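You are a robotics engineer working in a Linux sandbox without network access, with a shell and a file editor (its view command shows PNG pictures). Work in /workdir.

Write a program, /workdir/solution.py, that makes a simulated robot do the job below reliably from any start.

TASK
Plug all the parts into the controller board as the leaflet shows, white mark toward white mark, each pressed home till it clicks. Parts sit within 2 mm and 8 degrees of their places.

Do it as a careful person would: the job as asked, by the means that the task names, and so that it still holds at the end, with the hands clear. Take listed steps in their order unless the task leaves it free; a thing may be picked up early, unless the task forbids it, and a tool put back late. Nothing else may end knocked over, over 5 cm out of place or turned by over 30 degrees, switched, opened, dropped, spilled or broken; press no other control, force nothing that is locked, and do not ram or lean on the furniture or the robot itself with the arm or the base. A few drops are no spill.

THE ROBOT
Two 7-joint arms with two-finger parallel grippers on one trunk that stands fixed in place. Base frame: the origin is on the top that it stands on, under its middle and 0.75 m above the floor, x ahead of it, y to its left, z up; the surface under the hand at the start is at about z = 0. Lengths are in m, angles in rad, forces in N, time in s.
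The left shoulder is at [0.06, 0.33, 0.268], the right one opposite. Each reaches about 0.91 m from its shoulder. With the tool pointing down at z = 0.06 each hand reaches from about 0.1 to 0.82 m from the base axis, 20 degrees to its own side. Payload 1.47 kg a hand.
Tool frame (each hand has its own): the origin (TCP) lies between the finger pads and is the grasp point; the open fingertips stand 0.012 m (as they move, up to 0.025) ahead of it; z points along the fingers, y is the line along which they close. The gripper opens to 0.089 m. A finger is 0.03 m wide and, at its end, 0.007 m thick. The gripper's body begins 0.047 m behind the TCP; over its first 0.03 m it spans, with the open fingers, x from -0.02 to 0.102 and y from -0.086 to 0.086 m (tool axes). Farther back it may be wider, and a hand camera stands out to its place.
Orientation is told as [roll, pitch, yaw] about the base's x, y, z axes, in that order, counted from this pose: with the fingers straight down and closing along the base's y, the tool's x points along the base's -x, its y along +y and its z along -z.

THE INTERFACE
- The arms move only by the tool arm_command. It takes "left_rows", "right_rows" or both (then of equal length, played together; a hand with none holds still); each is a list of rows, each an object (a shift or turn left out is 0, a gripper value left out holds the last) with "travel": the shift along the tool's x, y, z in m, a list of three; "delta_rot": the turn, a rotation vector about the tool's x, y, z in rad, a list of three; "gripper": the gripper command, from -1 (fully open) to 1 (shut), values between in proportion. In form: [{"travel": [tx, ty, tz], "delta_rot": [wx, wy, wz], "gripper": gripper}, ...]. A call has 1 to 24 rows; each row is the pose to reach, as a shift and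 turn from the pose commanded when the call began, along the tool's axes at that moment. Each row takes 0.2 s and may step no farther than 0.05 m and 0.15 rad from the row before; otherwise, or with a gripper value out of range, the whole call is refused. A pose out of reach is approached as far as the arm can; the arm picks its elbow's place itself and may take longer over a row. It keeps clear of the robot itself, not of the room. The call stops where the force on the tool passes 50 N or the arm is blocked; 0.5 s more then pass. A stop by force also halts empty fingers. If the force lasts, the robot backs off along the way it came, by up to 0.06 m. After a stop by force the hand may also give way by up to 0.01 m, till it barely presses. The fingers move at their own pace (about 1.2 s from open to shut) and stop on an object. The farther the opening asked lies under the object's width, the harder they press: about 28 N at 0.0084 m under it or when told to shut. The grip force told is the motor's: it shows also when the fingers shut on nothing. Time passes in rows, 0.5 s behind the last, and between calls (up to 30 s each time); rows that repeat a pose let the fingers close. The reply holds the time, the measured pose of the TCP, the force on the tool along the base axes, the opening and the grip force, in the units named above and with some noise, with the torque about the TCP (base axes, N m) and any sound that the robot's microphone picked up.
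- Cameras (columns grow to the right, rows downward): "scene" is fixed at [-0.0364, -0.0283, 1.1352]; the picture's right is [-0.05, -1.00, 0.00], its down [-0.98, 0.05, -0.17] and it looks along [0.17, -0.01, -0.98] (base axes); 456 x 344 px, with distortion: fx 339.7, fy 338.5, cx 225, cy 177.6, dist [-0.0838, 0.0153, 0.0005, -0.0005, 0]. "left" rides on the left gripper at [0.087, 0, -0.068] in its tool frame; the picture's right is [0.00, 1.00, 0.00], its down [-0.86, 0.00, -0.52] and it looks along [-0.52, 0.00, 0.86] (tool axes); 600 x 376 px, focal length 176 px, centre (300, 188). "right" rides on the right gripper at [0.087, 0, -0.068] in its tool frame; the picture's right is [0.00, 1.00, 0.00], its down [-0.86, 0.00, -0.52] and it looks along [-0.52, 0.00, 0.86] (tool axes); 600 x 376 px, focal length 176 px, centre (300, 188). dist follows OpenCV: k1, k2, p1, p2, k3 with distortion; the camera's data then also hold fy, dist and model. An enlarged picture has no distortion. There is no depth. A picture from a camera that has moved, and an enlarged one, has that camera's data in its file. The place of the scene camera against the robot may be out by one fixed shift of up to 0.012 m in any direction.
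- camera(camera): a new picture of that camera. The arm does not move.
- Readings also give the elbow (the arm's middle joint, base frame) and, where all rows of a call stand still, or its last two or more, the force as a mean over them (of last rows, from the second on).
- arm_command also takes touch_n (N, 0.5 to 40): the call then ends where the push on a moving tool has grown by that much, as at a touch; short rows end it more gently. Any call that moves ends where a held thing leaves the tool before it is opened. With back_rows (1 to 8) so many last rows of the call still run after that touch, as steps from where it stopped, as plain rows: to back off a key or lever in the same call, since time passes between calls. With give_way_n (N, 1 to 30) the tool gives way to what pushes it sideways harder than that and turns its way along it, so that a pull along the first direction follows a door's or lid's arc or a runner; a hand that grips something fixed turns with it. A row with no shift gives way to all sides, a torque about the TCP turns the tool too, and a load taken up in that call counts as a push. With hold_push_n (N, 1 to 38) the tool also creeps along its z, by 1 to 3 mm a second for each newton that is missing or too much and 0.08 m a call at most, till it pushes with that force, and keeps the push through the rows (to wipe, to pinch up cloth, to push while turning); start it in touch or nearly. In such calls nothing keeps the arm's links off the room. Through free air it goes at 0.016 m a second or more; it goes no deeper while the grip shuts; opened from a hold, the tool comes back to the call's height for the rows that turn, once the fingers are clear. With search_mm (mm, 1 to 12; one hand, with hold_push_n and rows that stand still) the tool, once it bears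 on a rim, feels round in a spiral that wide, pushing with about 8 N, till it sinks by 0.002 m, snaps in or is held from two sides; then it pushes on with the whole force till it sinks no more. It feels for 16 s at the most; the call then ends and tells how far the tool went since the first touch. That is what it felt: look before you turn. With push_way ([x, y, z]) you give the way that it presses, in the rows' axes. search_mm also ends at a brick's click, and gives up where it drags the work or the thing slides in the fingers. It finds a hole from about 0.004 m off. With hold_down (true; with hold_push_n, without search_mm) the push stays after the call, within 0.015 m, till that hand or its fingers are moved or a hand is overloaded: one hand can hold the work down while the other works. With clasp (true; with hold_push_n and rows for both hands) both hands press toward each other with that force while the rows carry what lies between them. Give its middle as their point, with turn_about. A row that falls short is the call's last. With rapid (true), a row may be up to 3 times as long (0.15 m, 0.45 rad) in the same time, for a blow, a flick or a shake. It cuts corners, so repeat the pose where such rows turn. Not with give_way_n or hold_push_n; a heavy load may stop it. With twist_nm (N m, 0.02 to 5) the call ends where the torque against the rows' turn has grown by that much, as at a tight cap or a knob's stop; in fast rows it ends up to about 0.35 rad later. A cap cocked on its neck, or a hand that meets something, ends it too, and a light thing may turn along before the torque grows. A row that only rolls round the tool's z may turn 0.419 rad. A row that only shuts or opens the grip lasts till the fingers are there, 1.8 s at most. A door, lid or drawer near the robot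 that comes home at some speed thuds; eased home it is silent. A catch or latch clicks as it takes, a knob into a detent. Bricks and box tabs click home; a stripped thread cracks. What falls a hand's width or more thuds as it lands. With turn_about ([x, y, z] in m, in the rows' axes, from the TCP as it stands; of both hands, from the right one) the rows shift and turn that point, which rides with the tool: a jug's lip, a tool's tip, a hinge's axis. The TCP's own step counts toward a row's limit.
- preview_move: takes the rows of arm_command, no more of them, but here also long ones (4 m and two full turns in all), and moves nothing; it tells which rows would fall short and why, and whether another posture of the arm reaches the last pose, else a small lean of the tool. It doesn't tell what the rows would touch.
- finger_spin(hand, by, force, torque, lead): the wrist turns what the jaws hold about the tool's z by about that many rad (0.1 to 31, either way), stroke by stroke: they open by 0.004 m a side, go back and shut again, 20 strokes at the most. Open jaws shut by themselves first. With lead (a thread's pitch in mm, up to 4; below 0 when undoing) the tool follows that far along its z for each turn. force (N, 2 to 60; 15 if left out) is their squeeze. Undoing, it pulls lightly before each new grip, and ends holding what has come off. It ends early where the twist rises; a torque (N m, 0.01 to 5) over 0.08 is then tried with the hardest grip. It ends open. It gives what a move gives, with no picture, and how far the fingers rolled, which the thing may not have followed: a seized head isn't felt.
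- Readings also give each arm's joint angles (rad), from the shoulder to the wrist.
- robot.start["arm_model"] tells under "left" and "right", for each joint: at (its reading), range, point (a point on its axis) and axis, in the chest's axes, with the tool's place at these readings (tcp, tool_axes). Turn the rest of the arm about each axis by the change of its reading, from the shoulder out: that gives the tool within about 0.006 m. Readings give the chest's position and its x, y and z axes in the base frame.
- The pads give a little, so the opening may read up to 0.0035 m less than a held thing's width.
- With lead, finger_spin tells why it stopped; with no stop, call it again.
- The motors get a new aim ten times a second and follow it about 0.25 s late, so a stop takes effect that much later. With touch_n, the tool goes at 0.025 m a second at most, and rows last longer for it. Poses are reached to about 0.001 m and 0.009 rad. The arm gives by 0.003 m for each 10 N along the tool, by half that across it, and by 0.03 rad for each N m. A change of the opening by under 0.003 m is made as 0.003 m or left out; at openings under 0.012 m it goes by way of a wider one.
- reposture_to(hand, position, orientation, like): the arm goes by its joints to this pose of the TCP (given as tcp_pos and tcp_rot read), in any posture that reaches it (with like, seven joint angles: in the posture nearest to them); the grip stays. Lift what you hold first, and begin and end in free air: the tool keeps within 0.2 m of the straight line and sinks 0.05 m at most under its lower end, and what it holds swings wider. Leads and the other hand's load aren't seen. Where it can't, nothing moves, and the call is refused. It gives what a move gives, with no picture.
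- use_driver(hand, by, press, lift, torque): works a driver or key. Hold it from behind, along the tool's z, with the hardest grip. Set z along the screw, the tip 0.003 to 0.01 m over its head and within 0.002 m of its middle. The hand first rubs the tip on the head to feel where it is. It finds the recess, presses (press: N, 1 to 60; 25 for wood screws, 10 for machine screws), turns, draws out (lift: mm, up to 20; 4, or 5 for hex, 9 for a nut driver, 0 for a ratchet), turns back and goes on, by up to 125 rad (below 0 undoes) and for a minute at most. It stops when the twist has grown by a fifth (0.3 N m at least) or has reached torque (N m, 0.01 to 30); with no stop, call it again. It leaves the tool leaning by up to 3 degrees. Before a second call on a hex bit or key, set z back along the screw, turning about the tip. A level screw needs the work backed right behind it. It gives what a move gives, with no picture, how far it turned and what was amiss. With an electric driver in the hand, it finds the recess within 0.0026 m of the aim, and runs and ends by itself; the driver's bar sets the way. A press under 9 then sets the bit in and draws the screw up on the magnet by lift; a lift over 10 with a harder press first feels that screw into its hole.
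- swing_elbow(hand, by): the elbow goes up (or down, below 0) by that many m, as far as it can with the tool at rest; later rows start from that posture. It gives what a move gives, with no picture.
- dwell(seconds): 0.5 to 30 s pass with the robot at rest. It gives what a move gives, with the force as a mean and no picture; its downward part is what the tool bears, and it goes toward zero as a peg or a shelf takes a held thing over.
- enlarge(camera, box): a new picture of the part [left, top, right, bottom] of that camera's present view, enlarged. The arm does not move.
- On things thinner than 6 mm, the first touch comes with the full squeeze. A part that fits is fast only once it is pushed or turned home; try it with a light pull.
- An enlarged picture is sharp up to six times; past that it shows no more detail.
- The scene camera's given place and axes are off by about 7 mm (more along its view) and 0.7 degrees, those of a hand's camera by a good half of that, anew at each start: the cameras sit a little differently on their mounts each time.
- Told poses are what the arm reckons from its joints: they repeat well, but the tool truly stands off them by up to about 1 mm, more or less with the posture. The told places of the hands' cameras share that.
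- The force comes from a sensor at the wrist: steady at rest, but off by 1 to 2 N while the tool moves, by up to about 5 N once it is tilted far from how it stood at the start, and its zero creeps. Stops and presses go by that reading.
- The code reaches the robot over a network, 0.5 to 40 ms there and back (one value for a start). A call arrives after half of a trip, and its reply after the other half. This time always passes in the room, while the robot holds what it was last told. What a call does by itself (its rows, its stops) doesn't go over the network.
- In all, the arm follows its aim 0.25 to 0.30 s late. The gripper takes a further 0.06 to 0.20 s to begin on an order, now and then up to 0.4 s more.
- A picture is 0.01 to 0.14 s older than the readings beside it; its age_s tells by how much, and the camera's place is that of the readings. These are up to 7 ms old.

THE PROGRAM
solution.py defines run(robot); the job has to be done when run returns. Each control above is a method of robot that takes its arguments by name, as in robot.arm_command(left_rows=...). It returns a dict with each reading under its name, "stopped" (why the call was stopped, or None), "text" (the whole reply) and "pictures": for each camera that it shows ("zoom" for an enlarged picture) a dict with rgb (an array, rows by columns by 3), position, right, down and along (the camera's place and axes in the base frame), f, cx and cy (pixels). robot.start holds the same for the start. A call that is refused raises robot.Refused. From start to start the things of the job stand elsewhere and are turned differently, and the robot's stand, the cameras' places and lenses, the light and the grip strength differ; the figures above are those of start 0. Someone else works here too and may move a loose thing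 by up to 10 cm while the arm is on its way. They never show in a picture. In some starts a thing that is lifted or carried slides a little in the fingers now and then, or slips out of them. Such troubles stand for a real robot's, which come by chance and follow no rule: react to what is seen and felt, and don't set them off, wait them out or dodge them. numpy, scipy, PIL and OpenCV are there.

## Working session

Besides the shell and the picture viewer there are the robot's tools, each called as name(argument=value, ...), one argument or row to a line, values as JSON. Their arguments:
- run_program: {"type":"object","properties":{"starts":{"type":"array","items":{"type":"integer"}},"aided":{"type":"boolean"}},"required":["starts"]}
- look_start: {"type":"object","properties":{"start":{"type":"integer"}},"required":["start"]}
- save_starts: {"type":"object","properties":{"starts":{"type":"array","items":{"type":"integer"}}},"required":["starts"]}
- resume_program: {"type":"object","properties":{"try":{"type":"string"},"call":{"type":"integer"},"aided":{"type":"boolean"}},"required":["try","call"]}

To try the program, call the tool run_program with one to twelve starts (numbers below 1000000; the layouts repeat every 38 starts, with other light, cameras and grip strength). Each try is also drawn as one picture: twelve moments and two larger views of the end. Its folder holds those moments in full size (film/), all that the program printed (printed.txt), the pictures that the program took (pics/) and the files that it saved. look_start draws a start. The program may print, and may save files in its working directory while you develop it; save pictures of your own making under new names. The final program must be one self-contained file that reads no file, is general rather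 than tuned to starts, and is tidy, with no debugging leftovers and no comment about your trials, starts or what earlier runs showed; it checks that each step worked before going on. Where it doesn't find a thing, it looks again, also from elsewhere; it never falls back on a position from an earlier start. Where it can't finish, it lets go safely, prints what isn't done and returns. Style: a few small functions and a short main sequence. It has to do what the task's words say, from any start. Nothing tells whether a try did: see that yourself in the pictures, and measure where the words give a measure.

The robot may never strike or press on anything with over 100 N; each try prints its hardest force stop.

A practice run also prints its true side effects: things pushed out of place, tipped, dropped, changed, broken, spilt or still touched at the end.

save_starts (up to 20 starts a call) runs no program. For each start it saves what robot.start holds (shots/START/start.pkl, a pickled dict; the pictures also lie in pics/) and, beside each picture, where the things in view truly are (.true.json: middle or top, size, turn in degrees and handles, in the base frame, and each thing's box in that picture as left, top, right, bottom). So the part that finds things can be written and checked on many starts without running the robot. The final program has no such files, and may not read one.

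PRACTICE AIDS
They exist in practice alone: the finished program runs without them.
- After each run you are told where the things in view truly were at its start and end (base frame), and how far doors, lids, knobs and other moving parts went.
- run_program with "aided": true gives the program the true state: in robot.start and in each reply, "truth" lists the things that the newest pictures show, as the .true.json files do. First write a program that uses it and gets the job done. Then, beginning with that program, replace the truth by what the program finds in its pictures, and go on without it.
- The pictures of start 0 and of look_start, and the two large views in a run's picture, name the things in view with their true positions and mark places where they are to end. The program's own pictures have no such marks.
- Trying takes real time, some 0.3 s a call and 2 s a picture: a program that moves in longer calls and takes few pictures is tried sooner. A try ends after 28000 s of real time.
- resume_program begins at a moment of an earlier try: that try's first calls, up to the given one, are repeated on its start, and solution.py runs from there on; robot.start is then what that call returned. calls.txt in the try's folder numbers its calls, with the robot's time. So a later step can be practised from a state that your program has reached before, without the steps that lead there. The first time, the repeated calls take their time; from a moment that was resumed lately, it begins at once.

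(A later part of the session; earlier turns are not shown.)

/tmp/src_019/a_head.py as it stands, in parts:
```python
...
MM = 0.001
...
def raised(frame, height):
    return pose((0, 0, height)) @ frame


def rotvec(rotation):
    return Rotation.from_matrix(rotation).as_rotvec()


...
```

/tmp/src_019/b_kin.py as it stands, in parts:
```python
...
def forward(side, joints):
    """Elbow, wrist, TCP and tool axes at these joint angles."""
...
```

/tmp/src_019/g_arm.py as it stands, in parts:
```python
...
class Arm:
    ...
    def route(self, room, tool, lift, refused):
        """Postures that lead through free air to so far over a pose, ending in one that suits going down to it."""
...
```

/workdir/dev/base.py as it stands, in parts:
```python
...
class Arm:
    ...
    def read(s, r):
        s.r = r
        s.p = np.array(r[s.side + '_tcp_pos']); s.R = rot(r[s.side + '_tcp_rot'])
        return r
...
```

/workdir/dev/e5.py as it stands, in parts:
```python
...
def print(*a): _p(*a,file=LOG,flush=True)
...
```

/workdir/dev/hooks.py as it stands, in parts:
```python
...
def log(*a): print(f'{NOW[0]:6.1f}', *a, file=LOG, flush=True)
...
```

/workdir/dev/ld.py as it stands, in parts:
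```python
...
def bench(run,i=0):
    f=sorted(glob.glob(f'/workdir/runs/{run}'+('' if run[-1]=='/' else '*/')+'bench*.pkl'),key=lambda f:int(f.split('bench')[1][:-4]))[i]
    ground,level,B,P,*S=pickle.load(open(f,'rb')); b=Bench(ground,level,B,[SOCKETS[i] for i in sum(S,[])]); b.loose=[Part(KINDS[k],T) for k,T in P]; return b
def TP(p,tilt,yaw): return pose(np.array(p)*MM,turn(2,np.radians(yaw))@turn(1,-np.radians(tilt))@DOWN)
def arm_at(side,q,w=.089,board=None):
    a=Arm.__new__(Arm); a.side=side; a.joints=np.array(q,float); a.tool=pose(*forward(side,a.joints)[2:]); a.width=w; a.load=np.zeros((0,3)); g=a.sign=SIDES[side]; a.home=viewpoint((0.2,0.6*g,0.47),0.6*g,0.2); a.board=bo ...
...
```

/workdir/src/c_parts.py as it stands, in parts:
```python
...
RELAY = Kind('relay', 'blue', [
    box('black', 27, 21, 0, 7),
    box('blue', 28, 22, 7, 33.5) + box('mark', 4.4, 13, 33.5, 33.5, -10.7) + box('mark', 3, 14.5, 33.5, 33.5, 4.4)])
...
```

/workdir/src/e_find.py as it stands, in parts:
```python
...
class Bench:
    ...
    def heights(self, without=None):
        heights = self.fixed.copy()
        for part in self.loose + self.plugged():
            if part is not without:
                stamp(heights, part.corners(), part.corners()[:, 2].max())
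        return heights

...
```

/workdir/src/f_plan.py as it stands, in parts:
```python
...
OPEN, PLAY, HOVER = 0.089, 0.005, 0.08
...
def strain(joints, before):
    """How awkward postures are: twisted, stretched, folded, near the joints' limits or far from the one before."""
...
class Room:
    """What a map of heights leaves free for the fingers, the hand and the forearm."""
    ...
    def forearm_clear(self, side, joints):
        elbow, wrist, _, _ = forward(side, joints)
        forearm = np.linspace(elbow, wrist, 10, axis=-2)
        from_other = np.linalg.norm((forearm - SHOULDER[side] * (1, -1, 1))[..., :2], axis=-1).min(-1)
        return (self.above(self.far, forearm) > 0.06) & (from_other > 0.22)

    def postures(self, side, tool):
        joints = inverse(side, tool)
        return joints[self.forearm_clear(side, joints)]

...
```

```bash
cd /workdir && cat > /tmp/c.py <<'E'
exec(open('dev/ld.py').read())
import re
D=[]
for f in sorted(glob.glob('runs/01[5789]_*/log.txt')):
    cur=None
    for l in open(f):
        m=re.search(r'#\d+ rep (\w) \[(.*?)\] F .* w (\S+)\s+\[(.*?)\](\*?)',l)
        if m:
            q=np.array(m[4].split(),float); s='left' if m[1]=='l' else 'right'
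            if cur and cur[0]==s: D.append((0,s,cur[1],q,float(m[3]),f[5:16],l.split()[0],m[5]))
            cur=(s,q,float(m[3])); continue
        m=re.search(r'REFUSED.*moved \[(.*?)\] \[(.*?)\]',l)
        if m and cur:
            q=np.array(m[1].split(),float); p=np.array(m[2].split(),float)*MM
            if np.linalg.norm(forward(cur[0],q)[2]-p)<.08: D.append((1,cur[0],cur[1],q,cur[2],f[5:16],l.split()[0],''))
            continue
        if re.search(r'#\d+ arm',l): cur=None
print(len(D),sum(d[0] for d in D),sum(d[7]=='*' for d in D))
def feat(d):
    _,s,a,b,w=d[:5]; e,wr,t,ax=forward(s,np.linspace(a,b,20))
    tilt=np.degrees(np.arccos(-ax[:,2,2])); stray=np.linalg.norm(t-np.linspace(t[0],t[-1],20),axis=1).max()
    return dict(flip=a[5]*b[5]<0,loaded=4<w<80,tilt=tilt.max(),over=tilt.max()-max(tilt[0],tilt[-1]),stray=stray,sag=t[[0,-1],2].min()-t[:,2].min(),dq5=abs(a[4]-b[4]),dmax=np.abs(a-b)[:6].max(),x=t[:,0].max(),base=np.hypot(t[-1,0]-.06,abs(t[-1,1])-.33))
F=[feat(d) for d in D]
for flip in (0,1):
  for loaded in (0,1):
    I=[i for i,f in enumerate(F) if f['flip']==flip and f['loaded']==loaded]; print('flip',flip,'loaded',loaded,len(I),'refused',sum(D[i][0] for i in I))
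for d,f in zip(D,F):
    if (d[0] or f['flip']) and f['base']>.2 and '018' in d[5]: print(d[0],d[5][4:],d[6],d[1][0],d[2],d[3],int(f['loaded']),f"tilt {f['tilt']:.0f} stray {f['stray']:.2f} sag {f['sag']:.2f} x {f['x']:.2f}",d[7])
E
timeout 200 python /tmp/c.py | sed 's/  */ /g' | head -70
```

```text
2072 188 25
flip 0 loaded 0 1835 refused 117
flip 0 loaded 1 151 refused 13
flip 1 loaded 0 30 refused 8
flip 1 loaded 1 56 refused 50
1 start0/ 768.1 r [-0.7 -0.2 -0.3 2.6 -2.5 -0.4 2.5] [-0.3 -0.1 -0.1 2.6 -0. 0.7 0.1] 1 tilt 40 stray 0.14 sag 0.00 x 0.44 
1 start0/ 768.1 r [-0.7 -0.2 -0.3 2.6 -2.5 -0.4 2.5] [-0.8 -0.2 0.5 2.6 0.1 0.7 -0. ] 1 tilt 42 stray 0.14 sag 0.00 x 0.45 
1 start0/ 768.1 r [-0.7 -0.2 -0.3 2.6 -2.5 -0.4 2.5] [ 0.2 -0.2 -0.6 2.6 -0.2 0.7 0.2] 1 tilt 42 stray 0.13 sag 0.00 x 0.44 
1 start0/ 768.1 r [-0.7 -0.2 -0.3 2.6 -2.5 -0.4 2.5] [ 0.5 -0.2 -0.9 2.6 -0.3 0.7 0.2] 1 tilt 41 stray 0.13 sag 0.00 x 0.44 
1 start0/ 768.1 r [-0.7 -0.2 -0.3 2.6 -2.5 -0.4 2.5] [ 0.8 -0.4 -1.2 2.6 -0.5 0.8 0.5] 1 tilt 45 stray 0.15 sag 0.00 x 0.44 
1 start0/ 768.1 r [-0.7 -0.2 -0.3 2.6 -2.5 -0.4 2.5] [ 0.2 -0.5 -0.8 2.5 -1.7 0.3 1.6] 1 tilt 57 stray 0.04 sag 0.00 x 0.48 
1 start0/ 768.1 r [-0.7 -0.2 -0.3 2.6 -2.5 -0.4 2.5] [-0.2 -0.4 -0.5 2.2 -1. 0.9 1.6] 1 tilt 62 stray 0.12 sag 0.00 x 0.42 
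1 start0/ 877.7 r [ 0.5 -0.8 -0.9 2.6 2.1 -0.5 -2.6] [-0. -0.3 -0.4 2.2 0.8 0.7 -1.3] 1 tilt 71 stray 0.13 sag 0.00 x 0.56 
1 start0/ 877.7 r [ 0.5 -0.8 -0.9 2.6 2.1 -0.5 -2.6] [ 0.1 -0.3 -0.5 2.3 0.9 0.4 -1.3] 1 tilt 66 stray 0.09 sag 0.00 x 0.56 
1 start0/ 879.3 r [ 0.3 -0.7 -0.8 2.5 1.8 -0.2 -2.5] [-0.1 0.1 -0.2 2.2 0. 0.8 0.1] 1 tilt 67 stray 0.14 sag 0.00 x 0.56 
1 start0/ 879.3 r [ 0.3 -0.7 -0.8 2.5 1.8 -0.2 -2.5] [-0.4 0.1 0.1 2.2 -0. 0.8 0.2] 1 tilt 67 stray 0.15 sag 0.00 x 0.56 
1 start0/ 879.3 r [ 0.3 -0.7 -0.8 2.5 1.8 -0.2 -2.5] [ 0.2 0.2 -0.5 2.2 0.1 0.8 0.1] 1 tilt 65 stray 0.14 sag 0.00 x 0.57 
0 start0/ 956.4 r [ 0.5 -0. -0.9 2.8 2.3 -0.1 2.4] [-0.1 -0.1 -0.5 2.3 1.1 0.8 2.6] 0 tilt 51 stray 0.08 sag 0.00 x 0.53 
0 start14 87.4 l [ 0.2 -0.6 -0.7 2.2 1. 0.5 1.5] [ 1.1 -0.9 -1.2 2.6 2.2 -0.6 0.1] 0 tilt 82 stray 0.11 sag 0.00 x 0.52 
1 start14 104.1 l [ 0.9 -0.8 -1. 2.5 1.8 -0.3 0.1] [ 0.3 -0.1 -0.6 1.9 0.6 1.1 1.4] 1 tilt 75 stray 0.15 sag 0.00 x 0.61 
1 start14 104.1 l [ 0.9 -0.8 -1. 2.5 1.8 -0.3 0.1] [ 0.6 -0. -0.9 1.9 0.9 1. 1.3] 1 tilt 73 stray 0.11 sag 0.00 x 0.64 
1 start14 104.1 l [ 0.9 -0.8 -1. 2.5 1.8 -0.3 0.1] [ 0.3 -0.5 -0.5 2.2 0.9 0.8 0.7] 1 tilt 79 stray 0.09 sag 0.00 x 0.56 
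1 start14 104.1 l [ 0.9 -0.8 -1. 2.5 1.8 -0.3 0.1] [ 0.3 -0.5 -0.5 2.2 0.9 0.8 1.4] 1 tilt 79 stray 0.09 sag 0.00 x 0.56 
1 start14 104.1 l [ 0.9 -0.8 -1. 2.5 1.8 -0.3 0.1] [ 0.3 -0.5 -0.5 2.2 0.9 0.8 0.1] 1 tilt 79 stray 0.09 sag 0.00 x 0.56 
1 start14 134.5 l [ 0.9 -0.7 -1.1 2.5 2. -0.2 -0.1] [-0.1 -0.1 -0.3 2. 0.9 1. -1.2] 1 tilt 75 stray 0.14 sag 0.00 x 0.60 
0 start14 135.8 l [ 0.9 -0.7 -1.1 2.5 2. -0.2 -0.1] [ 0.6 -0.6 -0.9 2.4 1.7 0.1 -0.1] 1 tilt 72 stray 0.01 sag 0.00 x 0.54 
0 start14 1051.5 r [-0.3 -0.5 0.1 2.8 -1.3 0.2 0.4] [ 0.3 -0.6 -0.2 2.9 0.7 -0.3 1. ] 0 tilt 60 stray 0.07 sag 0.00 x 0.50 
0 start14 1053.9 r [ 0.3 -0.6 -0.2 2.9 0.7 -0.3 1. ] [-0.3 -0. 0.7 2.4 1. 0.3 1.4] 0 tilt 60 stray 0.03 sag 0.00 x 0.54 
0 start14 1056.4 r [-0.3 -0. 0.7 2.4 1. 0.3 1.4] [-1.1 0.3 1.6 2.7 1.9 -0.3 1.6] 0 tilt 36 stray 0.03 sag 0.00 x 0.53 
0 start14 1060.8 r [-1.1 0.3 1.6 2.7 1.9 -0.3 1.6] [ 0.4 0.2 -0.3 2.4 -0.2 0.3 0.9] 0 tilt 25 stray 0.06 sag 0.00 x 0.55 
0 start14 1079.6 r [-1. -0.5 0.5 2.8 -2.8 -0.8 -1.6] [-0.9 -0.4 0.2 2.3 -1.5 0.5 0.6] 0 tilt 74 stray 0.14 sag 0.00 x 0.48 
0 start14 1155.1 r [ 1.2 -0.6 -0.9 2.8 2.6 -0.9 1.5] [ 0.8 -0.9 -0.8 2.7 0.7 0.6 1.4] 0 tilt 70 stray 0.15 sag 0.00 x 0.49 
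1 start14 2977.3 r [-1.7 0.1 0.6 2.8 -2.1 -1.1 0.2] [-0.8 0.1 0.3 2.5 -1.1 0.1 0.1] 1 tilt 59 stray 0.05 sag 0.00 x 0.50 
1 start14 2979.7 r [-1.2 0.1 0.4 2.5 -1.3 -0.1 0. ] [-0.6 0. 0.2 2.2 -0.7 0.8 0. ] 1 tilt 35 stray 0.04 sag 0.00 x 0.49 
1 start14 2979.7 r [-1.2 0.1 0.4 2.5 -1.3 -0.1 0. ] [ 0.1 0.1 0.1 2.2 -0.1 1.3 -0.1] 1 tilt 34 stray 0.10 sag 0.01 x 0.50 
1 start14 2979.7 r [-1.2 0.1 0.4 2.5 -1.3 -0.1 0. ] [ 0.6 0.1 -0.4 2.2 -0.1 1.3 -0.2] 1 tilt 34 stray 0.10 sag 0.01 x 0.50 
1 start14 2979.7 r [-1.2 0.1 0.4 2.5 -1.3 -0.1 0. ] [-0.3 0.2 0.5 2.2 -0.2 1.3 -0.1] 1 tilt 34 stray 0.09 sag 0.01 x 0.50 
1 start14 2979.7 r [-1.2 0.1 0.4 2.5 -1.3 -0.1 0. ] [-0.7 0.2 1. 2.2 -0.3 1.4 0. ] 1 tilt 34 stray 0.09 sag 0.02 x 0.50 
1 start14 2979.7 r [-1.2 0.1 0.4 2.5 -1.3 -0.1 0. ] [ 0.9 0.2 -0.7 2.2 -0. 1.3 -0.2] 1 tilt 34 stray 0.10 sag 0.02 x 0.49 
0 start14 2982.9 r [-1.2 0.1 0.4 2.5 -1.3 -0.1 0. ] [-0.9 0.2 0.7 2.3 -0.7 0.8 0.1] 1 tilt 34 stray 0.03 sag 0.00 x 0.49 
1 start14 3188.4 l [-1.8 -1. 0.7 2.3 0.8 2.4 -0.1] [-2.7 -1.8 1.5 3. 1.7 2.9 -3. ] 0 tilt 63 stray 0.06 sag 0.00 x 0.33 
1 start14 3188.4 l [-1.8 -1. 0.7 2.3 0.8 2.4 -0.1] [-0.7 0.4 -0.5 2.7 1.2 2.6 -1.5] 0 tilt 137 stray 0.10 sag 0.00 x 0.31 
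1 start14 3189.8 l [-1.6 -0.9 0.6 2.3 0.7 2.3 -0.1] [ 0.4 1.8 -1.7 3. 1.7 2.9 -3. ] 0 tilt 135 stray 0.12 sag 0.00 x 0.32 
1 start14 3302.4 l [-1.6 -1.4 1. 2.9 1. 1.6 1.2] [-2.5 -1. 1.3 2.9 1.4 2.1 -2.9] 0 tilt 60 stray 0.04 sag 0.02 x 0.29 
1 start14 3302.4 l [-1.6 -1.4 1. 2.9 1. 1.6 1.2] [-2.6 -1.4 1.4 2.9 1.5 2.5 -2.9] 0 tilt 61 stray 0.04 sag 0.02 x 0.29 
0 start14 3433.3 l [-1.3 0.2 0.8 2.3 -0.3 0.6 -0.4] [-1.7 0.5 1.2 2.7 -0.5 -0.3 -0.4] 0 tilt 45 stray 0.04 sag 0.03 x 0.52 
0 start14 3487.6 l [-1.6 0.7 1. 2.6 -0.3 -0.1 -0.9] [-0.6 0.4 0.6 2.1 -0.1 0.8 -1.7] 0 tilt 36 stray 0.04 sag 0.02 x 0.54 
0 start16 125.3 l [-0.1 -0.4 0.1 2.8 -0. 0.8 -0. ] [ 0.3 -0.4 -0.2 2.8 2.8 -0.3 0.4] 0 tilt 44 stray 0.14 sag 0.00 x 0.46 
1 start16 139.9 l [ 0.4 -0.5 -0.2 2.6 2.8 -0.6 0.4] [-0.1 0.2 0.1 2. 1.3 0.9 -0.9] 1 tilt 64 stray 0.14 sag 0.00 x 0.66 
1 start16 139.9 l [ 0.4 -0.5 -0.2 2.6 2.8 -0.6 0.4] [ 0.2 -0.2 -0.1 2.3 1.9 0.3 -0.3] 1 tilt 67 stray 0.05 sag 0.00 x 0.61 
1 start16 141.7 l [ 0.4 -0.4 -0.2 2.5 2.3 -0.2 0.5] [-0. 0.1 0. 1.9 0.9 1.1 -1. ] 1 tilt 67 stray 0.12 sag 0.00 x 0.63 
0 start16 143.0 l [ 0.4 -0.4 -0.2 2.5 2.3 -0.2 0.5] [ 0.3 -0.4 -0.1 2.4 2. 0.1 0.5] 1 tilt 68 stray 0.01 sag 0.00 x 0.56 
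1 start16 143.0 l [ 0.3 -0.4 -0.1 2.4 2. 0.1 0.5] [ 0.2 -0.3 -0.1 2.1 1. 0.9 -0.3] 1 tilt 73 stray 0.05 sag 0.00 x 0.58 
0 start16 648.8 r [-0.1 -0.6 -0.7 2.8 2.6 -0.8 -2.5] [-0.5 -0.4 -0.4 2.3 1.3 0.5 -1.2] 0 tilt 70 stray 0.11 sag 0.00 x 0.42 
1 start2/ 258.7 r [-0.2 0.1 0.5 1.9 -0.1 1.4 1.6] [ 0.7 0.3 0.9 2.1 -0.2 1.1 0.5] 0 tilt 15 stray 0.09 sag 0.00 x 0.48 
1 start2/ 258.7 r [-0.2 0.1 0.5 1.9 -0.1 1.4 1.6] [ 0.4 0.5 1.2 2.1 -0.4 1.2 0.7] 0 tilt 20 stray 0.08 sag 0.00 x 0.48 
1 start2/ 258.7 r [-0.2 0.1 0.5 1.9 -0.1 1.4 1.6] [ 0.3 0.9 1.5 2. -0.8 1.4 1. ] 0 tilt 25 stray 0.09 sag 0.02 x 0.48 
1 start2/ 261.4 r [-0.2 0.1 0.5 1.5 -0.1 1.9 1.6] [ 0.3 1.2 1.6 2. -1. 1.6 1.1] 0 tilt 37 stray 0.13 sag 0.01 x 0.46 
1 start2/ 264.9 r [ 0.4 1.4 1.9 1.9 -1.1 1.9 1.2] [ 0.4 1.7 1.9 2. -1.3 2. 1.2] 0 tilt 14 stray 0.00 sag 0.00 x 0.05 
1 start2/ 344.6 r [-0. -0. 0.6 2. -0.1 1.4 1.5] [ 0.8 0.3 0.8 2.1 -0.2 1.1 0.5] 0 tilt 16 stray 0.06 sag 0.00 x 0.41 
1 start2/ 344.6 r [-0. -0. 0.6 2. -0.1 1.4 1.5] [ 0.4 0.8 1.4 2. -0.7 1.3 0.9] 0 tilt 23 stray 0.07 sag 0.01 x 0.41 
1 start2/ 344.6 r [-0. -0. 0.6 2. -0.1 1.4 1.5] [ 0.3 1.2 1.6 2. -1. 1.6 1. ] 0 tilt 32 stray 0.07 sag 0.02 x 0.41 
0 start2/ 1047.0 r [-2.4 0.9 1.6 2.5 -0.4 0.1 -0.7] [-2.1 1.1 1.2 2.5 -0.4 -0.2 -1. ] 0 tilt 61 stray 0.01 sag 0.00 x 0.50 
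1 start2/ 1070.7 r [-1.1 0.1 0.6 2.4 -1.6 0.2 -0.5] [-0.3 -0.3 0.4 2.6 -3. -0.3 -0. ] 1 tilt 41 stray 0.07 sag 0.00 x 0.53 
1 start2/ 1070.7 r [-1.1 0.1 0.6 2.4 -1.6 0.2 -0.5] [-0.5 -0.3 0.4 2.6 -2.7 -0.3 -0.4] 1 tilt 41 stray 0.05 sag 0.00 x 0.52 
1 start2/ 1070.7 r [-1.1 0.1 0.6 2.4 -1.6 0.2 -0.5] [-0.6 -0.4 0.5 2.7 -2.4 -0.3 -0.8] 1 tilt 41 stray 0.05 sag 0.00 x 0.52 
1 start2/ 1070.7 r [-1.1 0.1 0.6 2.4 -1.6 0.2 -0.5] [-0.9 -0.5 0.7 2.8 -2.1 -0.4 -1.1] 1 tilt 40 stray 0.05 sag 0.00 x 0.52 
1 start2/ 1070.7 r [-1.1 0.1 0.6 2.4 -1.6 0.2 -0.5] [-1.2 -0.7 0.9 2.8 -1.8 -0.6 -1.3] 1 tilt 42 stray 0.06 sag 0.00 x 0.52 
1 start2/ 1192.9 r [-1.5 0.3 0.9 2.5 -1.4 -0. -0.8] [-0.4 -0.4 0.4 2.5 -2.8 -0.5 -0.2] 1 tilt 33 stray 0.06 sag 0.00 x 0.50 
1 start2/ 1192.9 r [-1.5 0.3 0.9 2.5 -1.4 -0. -0.8] [-0.5 -0.3 0.5 2.7 -2.5 -0.3 -0.6] 1 tilt 29 stray 0.05 sag 0.00 x 0.49 
```

```bash
cd /workdir && cat > /tmp/c2.py <<'E'
exec(open('/tmp/c.py').read().split("def feat")[0].replace("""if re.search(r'#\\d+ arm',l): cur=None""","""m=re.search(r'#\\d+ arm (\\w) \\[(.*?)\\] F .* w (\\S+)',l)
        if m and last:
            cur=(last[0],last[1],float(m[3])) if last[0][0]==m[1] and np.linalg.norm(forward(last[0],last[1])[2]-np.array(m[2].split(),float)*MM)<.05 else None""").replace("cur=(s,q,float(m[3])); continue","cur=last=(s,q,float(m[3])); continue").replace("    cur=None\n    for","    cur=last=None\n    for"))
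R=[]
for d in D:
    _,s,a,b,w=d[:5]
    if not 4<w<80: continue
    e,wr,t,ax=forward(s,np.linspace(a,b,21))
    if np.hypot(t[-1,0]-.06,abs(t[-1,1])-.33)<.17: continue
    up=ax[:,2,:]; ang=lambda u,v:np.degrees(np.arccos(np.clip(u@v,-1,1)))
    d0,d1=ang(up,up[0]),ang(up,up[-1]); 
    rv=rotvec(ax[0].T@ax[-1]); sl=ax[0]@Rotation.from_rotvec(np.linspace(0,1,21)[:,None]*rv).as_matrix()
    dev=np.degrees(np.linalg.norm(rotvec(sl.transpose(0,2,1)@ax),axis=1)).max()
    R.append((d[0],d0.max()-d0[-1],np.minimum(d0,d1).max(),(d0+d1).max()-d0[-1],d0[-1],dev,a[5]*b[5]<0,np.degrees(np.arccos(-ax[:,2,2])).max()-max(np.degrees(np.arccos(-ax[[0,-1],2,2])))))
R=np.array(R); print(len(R),R[:,0].sum())
for j,n in enumerate(['over','minmax','detour','end','slerp','flip','tiltover'],1):
    print(n,'ok',np.percentile(R[R[:,0]==0,j],[50,90,99,100]).round(),'ref',np.percentile(R[R[:,0]==1,j],[0,10,25,50,90]).round())
print(R[R[:,0]==1][::3].round())
E
timeout 200 python /tmp/c2.py
```

```text
3383 268 39
881 128.0
over ok [ 0.  1.  8. 40.] ref [0. 0. 0. 0. 5.]
minmax ok [ 3. 37. 62. 65.] ref [ 3. 17. 25. 44. 61.]
detour ok [ 0. 15. 35. 81.] ref [ 0.  2.  6. 21. 36.]
end ok [  5.  67.  96. 118.] ref [ 3. 25. 47. 74. 93.]
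slerp ok [  1.  25. 180. 180.] ref [  2.   6.   9.  16. 179.]
flip ok [0. 0. 1. 1.] ref [0. 0. 0. 1. 1.]
tiltover ok [0. 0. 3. 6.] ref [ 0.  0.  0.  0. 13.]
[[  1.  16.  61.  58.  70.  31.   0.  10.]
 [  1.   0.  48.  13.  85.  22.   0.   0.]
 [  1.   0.  25.   3.  48.  13.   0.   0.]
 [  1.   0.  23.  33.  28.  28.   1.  13.]
 [  1.   0.  15.   1.  32.  10.   1.   1.]
 [  1.   0.  42.   7.  80.  13.   1.   0.]
 [  1.  12.  12.  24.  12.  19.   1.  12.]
 [  1.   0.  35.  12.  64.  29.   1.   3.]
 [  1.   0.  22.   1.  47.  12.   1.   0.]
 [  1.   6.  17.  21.  22.  17.   1.  14.]
 [  1.   0.  55.  25.  90.  20.   1.   5.]
 [  1.   2.  59.  31.  89.  21.   1.  21.]
 [  1.   0.  24.   1.  51.  11.   1.   0.]
 [  1.   0.  26.   0.  54.   9.   1.   0.]
 [  1.   0.  57.  23.  93. 180.   0.   0.]
 [  1.   0.  55.  32.  82.   7.   1.   4.]
 [  1.   1.  50.  24.  80.  10.   1.  16.]
 [  1.   0.  41.  15.  72. 179.   0.   0.]
 [  1.   3.  54.  32.  84. 179.   0.   0.]
 [  1.   0.  61.  32.  94. 178.   0.   0.]
 [  1.   0.  16.   4.  29.   5.   1.   3.]
 [  1.   0.  17.   4.  32.   5.   1.   3.]
 [  1.   0.  22.   3.  42.   2.   0.   0.]
 [  1.   3.   3.   7.   3.   8.   0.   3.]
 [  1.   0.  59.  27.  91. 171.   0.   0.]
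 [  1.   1.  59.  32.  91. 179.   0.   0.]
 [  1.   0.   5.   7.   5.   5.   0.   0.]
 [  1.   0.  62.  36.  93. 176.   0.   0.]
 [  1.   0.  59.  30.  90. 176.   0.   0.]
 [  1.   3.  55.  35.  80.  17.   0.   0.]
 [  1.   1.  54.  28.  84.  13.   0.   0.]
 [  1.   0.  47.  10.  85.   7.   1.   0.]
 [  1.   0.  73.  21. 126.  12.   1.   8.]
 [  1.   0.  41.  10.  75.   9.   1.   0.]
 [  1.   0.  49.  12.  90.  10.   1.  13.]
 [  1.   0.  65.  13. 121.  17.   1.   9.]
 [  1.   0.  33.   6.  61.  11.   1.   0.]
 [  1.   0.  30.   1.  62.   7.   1.   0.]
 [  1.   0.  30.   6.  54.   4.   1.   0.]
 [  1.   0.  44.  20.  71. 178.   1.   1.]
 [  1.   0.  46.  22.  74. 176.   1.   1.]
 [  1.   4.  59.  39.  82. 180.   0.   0.]
 [  1.   6.  60.  43.  83. 179.   0.   0.]]
```

```bash
cd /workdir && ls runs/018_start3/bench* runs/018_start21/bench* | tr '\n' ' '; cat > /tmp/c.py <<'E'
exec(open('dev/ld.py').read())
def benchat(run,t):
    fs=sorted(glob.glob(f'/workdir/runs/{run}/bench*.pkl'),key=lambda f:int(f.split('bench')[1][:-4])); i=max(i for i,f in enumerate(fs) if int(f.split('bench')[1][:-4])<=t)
    return bench(run+'/',i)
def test(run,t,side,q,w,tool,drop=None):
    b=benchat(run,t)
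    if drop: b.loose=[p for p in b.loose if p.kind is not drop]
    room=Room(b.heights()); a=arm_at(side,q,w)
    J=room.postures(side,a.tool); a.joints=J[np.abs(J-q).max(1).argmin()] if len(J) else a.joints
    print(len(J),a.joints,room.forearm_clear(side,np.array(q)))
    low=room.postures(side,tool); hi=room.postures(side,raised(tool,HOVER)); print(len(low),len(hi),low[strain(low,a.joints).argmin()])
    t0=time.time()
    try: print(np.array(a.route(room,tool,HOVER,[])))
    except Barred: print('barred')
    print(time.time()-t0); return room,a
if __name__=='__main__':
  room,a=test('018_start3',2330,'right',np.array([0.8,1.2,1.,.9,-.9,1.4,-1.6]),.028,TP((359.1,112,49.9),0,-92),RELAY)
  e,w,_,_=forward('right',np.array([0.8,1.2,1.,.9,-.9,1.4,-1.6])); print(e,w)
  room,a=test('018_start21',4112,'left',np.array([-.3,-.2,0,1.9,0,1.5,0.]),.089,TP((483.7,247.9,38.9),-49,120))
E
timeout 200 python /tmp/c.py; awk '$1+0>=4090 && $1+0<=4112' runs/018_start21/log.txt | grep "rep l" | tail -2 | cut -c1-170
```

```text
runs/018_start21/bench1013.pkl runs/018_start21/bench1155.pkl runs/018_start21/bench1303.pkl runs/018_start21/bench2058.pkl runs/018_start21/bench2408.pkl runs/018_start21/bench2653.pkl runs/018_start21/bench2724.pkl runs/018_start21/bench3138.pkl runs/018_start21/bench3216.pkl runs/018_start21/bench4111.pkl runs/018_start21/bench4166.pkl runs/018_start21/bench4327.pkl runs/018_start21/bench4460.pkl runs/018_start21/bench4584.pkl runs/018_start21/bench4712.pkl runs/018_start21/bench4851.pkl runs/018_start21/bench4983.pkl runs/018_start21/bench5235.pkl runs/018_start21/bench56.pkl runs/018_start21/bench846.pkl runs/018_start3/bench1061.pkl runs/018_start3/bench1450.pkl runs/018_start3/bench1850.pkl runs/018_start3/bench2085.pkl runs/018_start3/bench2386.pkl runs/018_start3/bench2501.pkl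 runs/018_start3/bench2622.pkl runs/018_start3/bench2709.pkl runs/018_start3/bench3308.pkl runs/018_start3/bench391.pkl runs/018_start3/bench3925.pkl runs/018_start3/bench4009.pkl runs/018_start3/bench4080.pkl runs/018_start3/bench4184.pkl runs/018_start3/bench4453.pkl runs/018_start3/bench499.pkl runs/018_start3/bench594.pkl runs/018_start3/bench67.pkl runs/018_start3/bench696.pkl runs/018_start3/bench805.pkl runs/018_start3/bench901.pkl 37 [ 0.8  1.2  1.   0.9 -0.9  1.4 -1.6] True
76 72 [ 0.86  0.46  0.13  1.98 -0.09  0.71 -0.5 ]
[[ 0.94  0.32  0.04  1.93 -0.01  0.9  -0.55]]
0.22983002662658691
[ 0.23 -0.1   0.35] [0.3  0.25 0.34]
96 [-0.3 -0.2  0.   1.9 -0.   1.5 -0. ] True
230 190 [-1.45  0.97  1.12  2.66 -0.36 -0.04 -1.25]
barred
0.22654104232788086
4090.5   #2476 rep l [258.4 640.5 386.7] F [0.2 0.4 1. ] w 88.4  [-1.1 -0.2  0.2  1.8 -0.   1.8  2.8]  stops so far: 5, the hardest at 61 N
```

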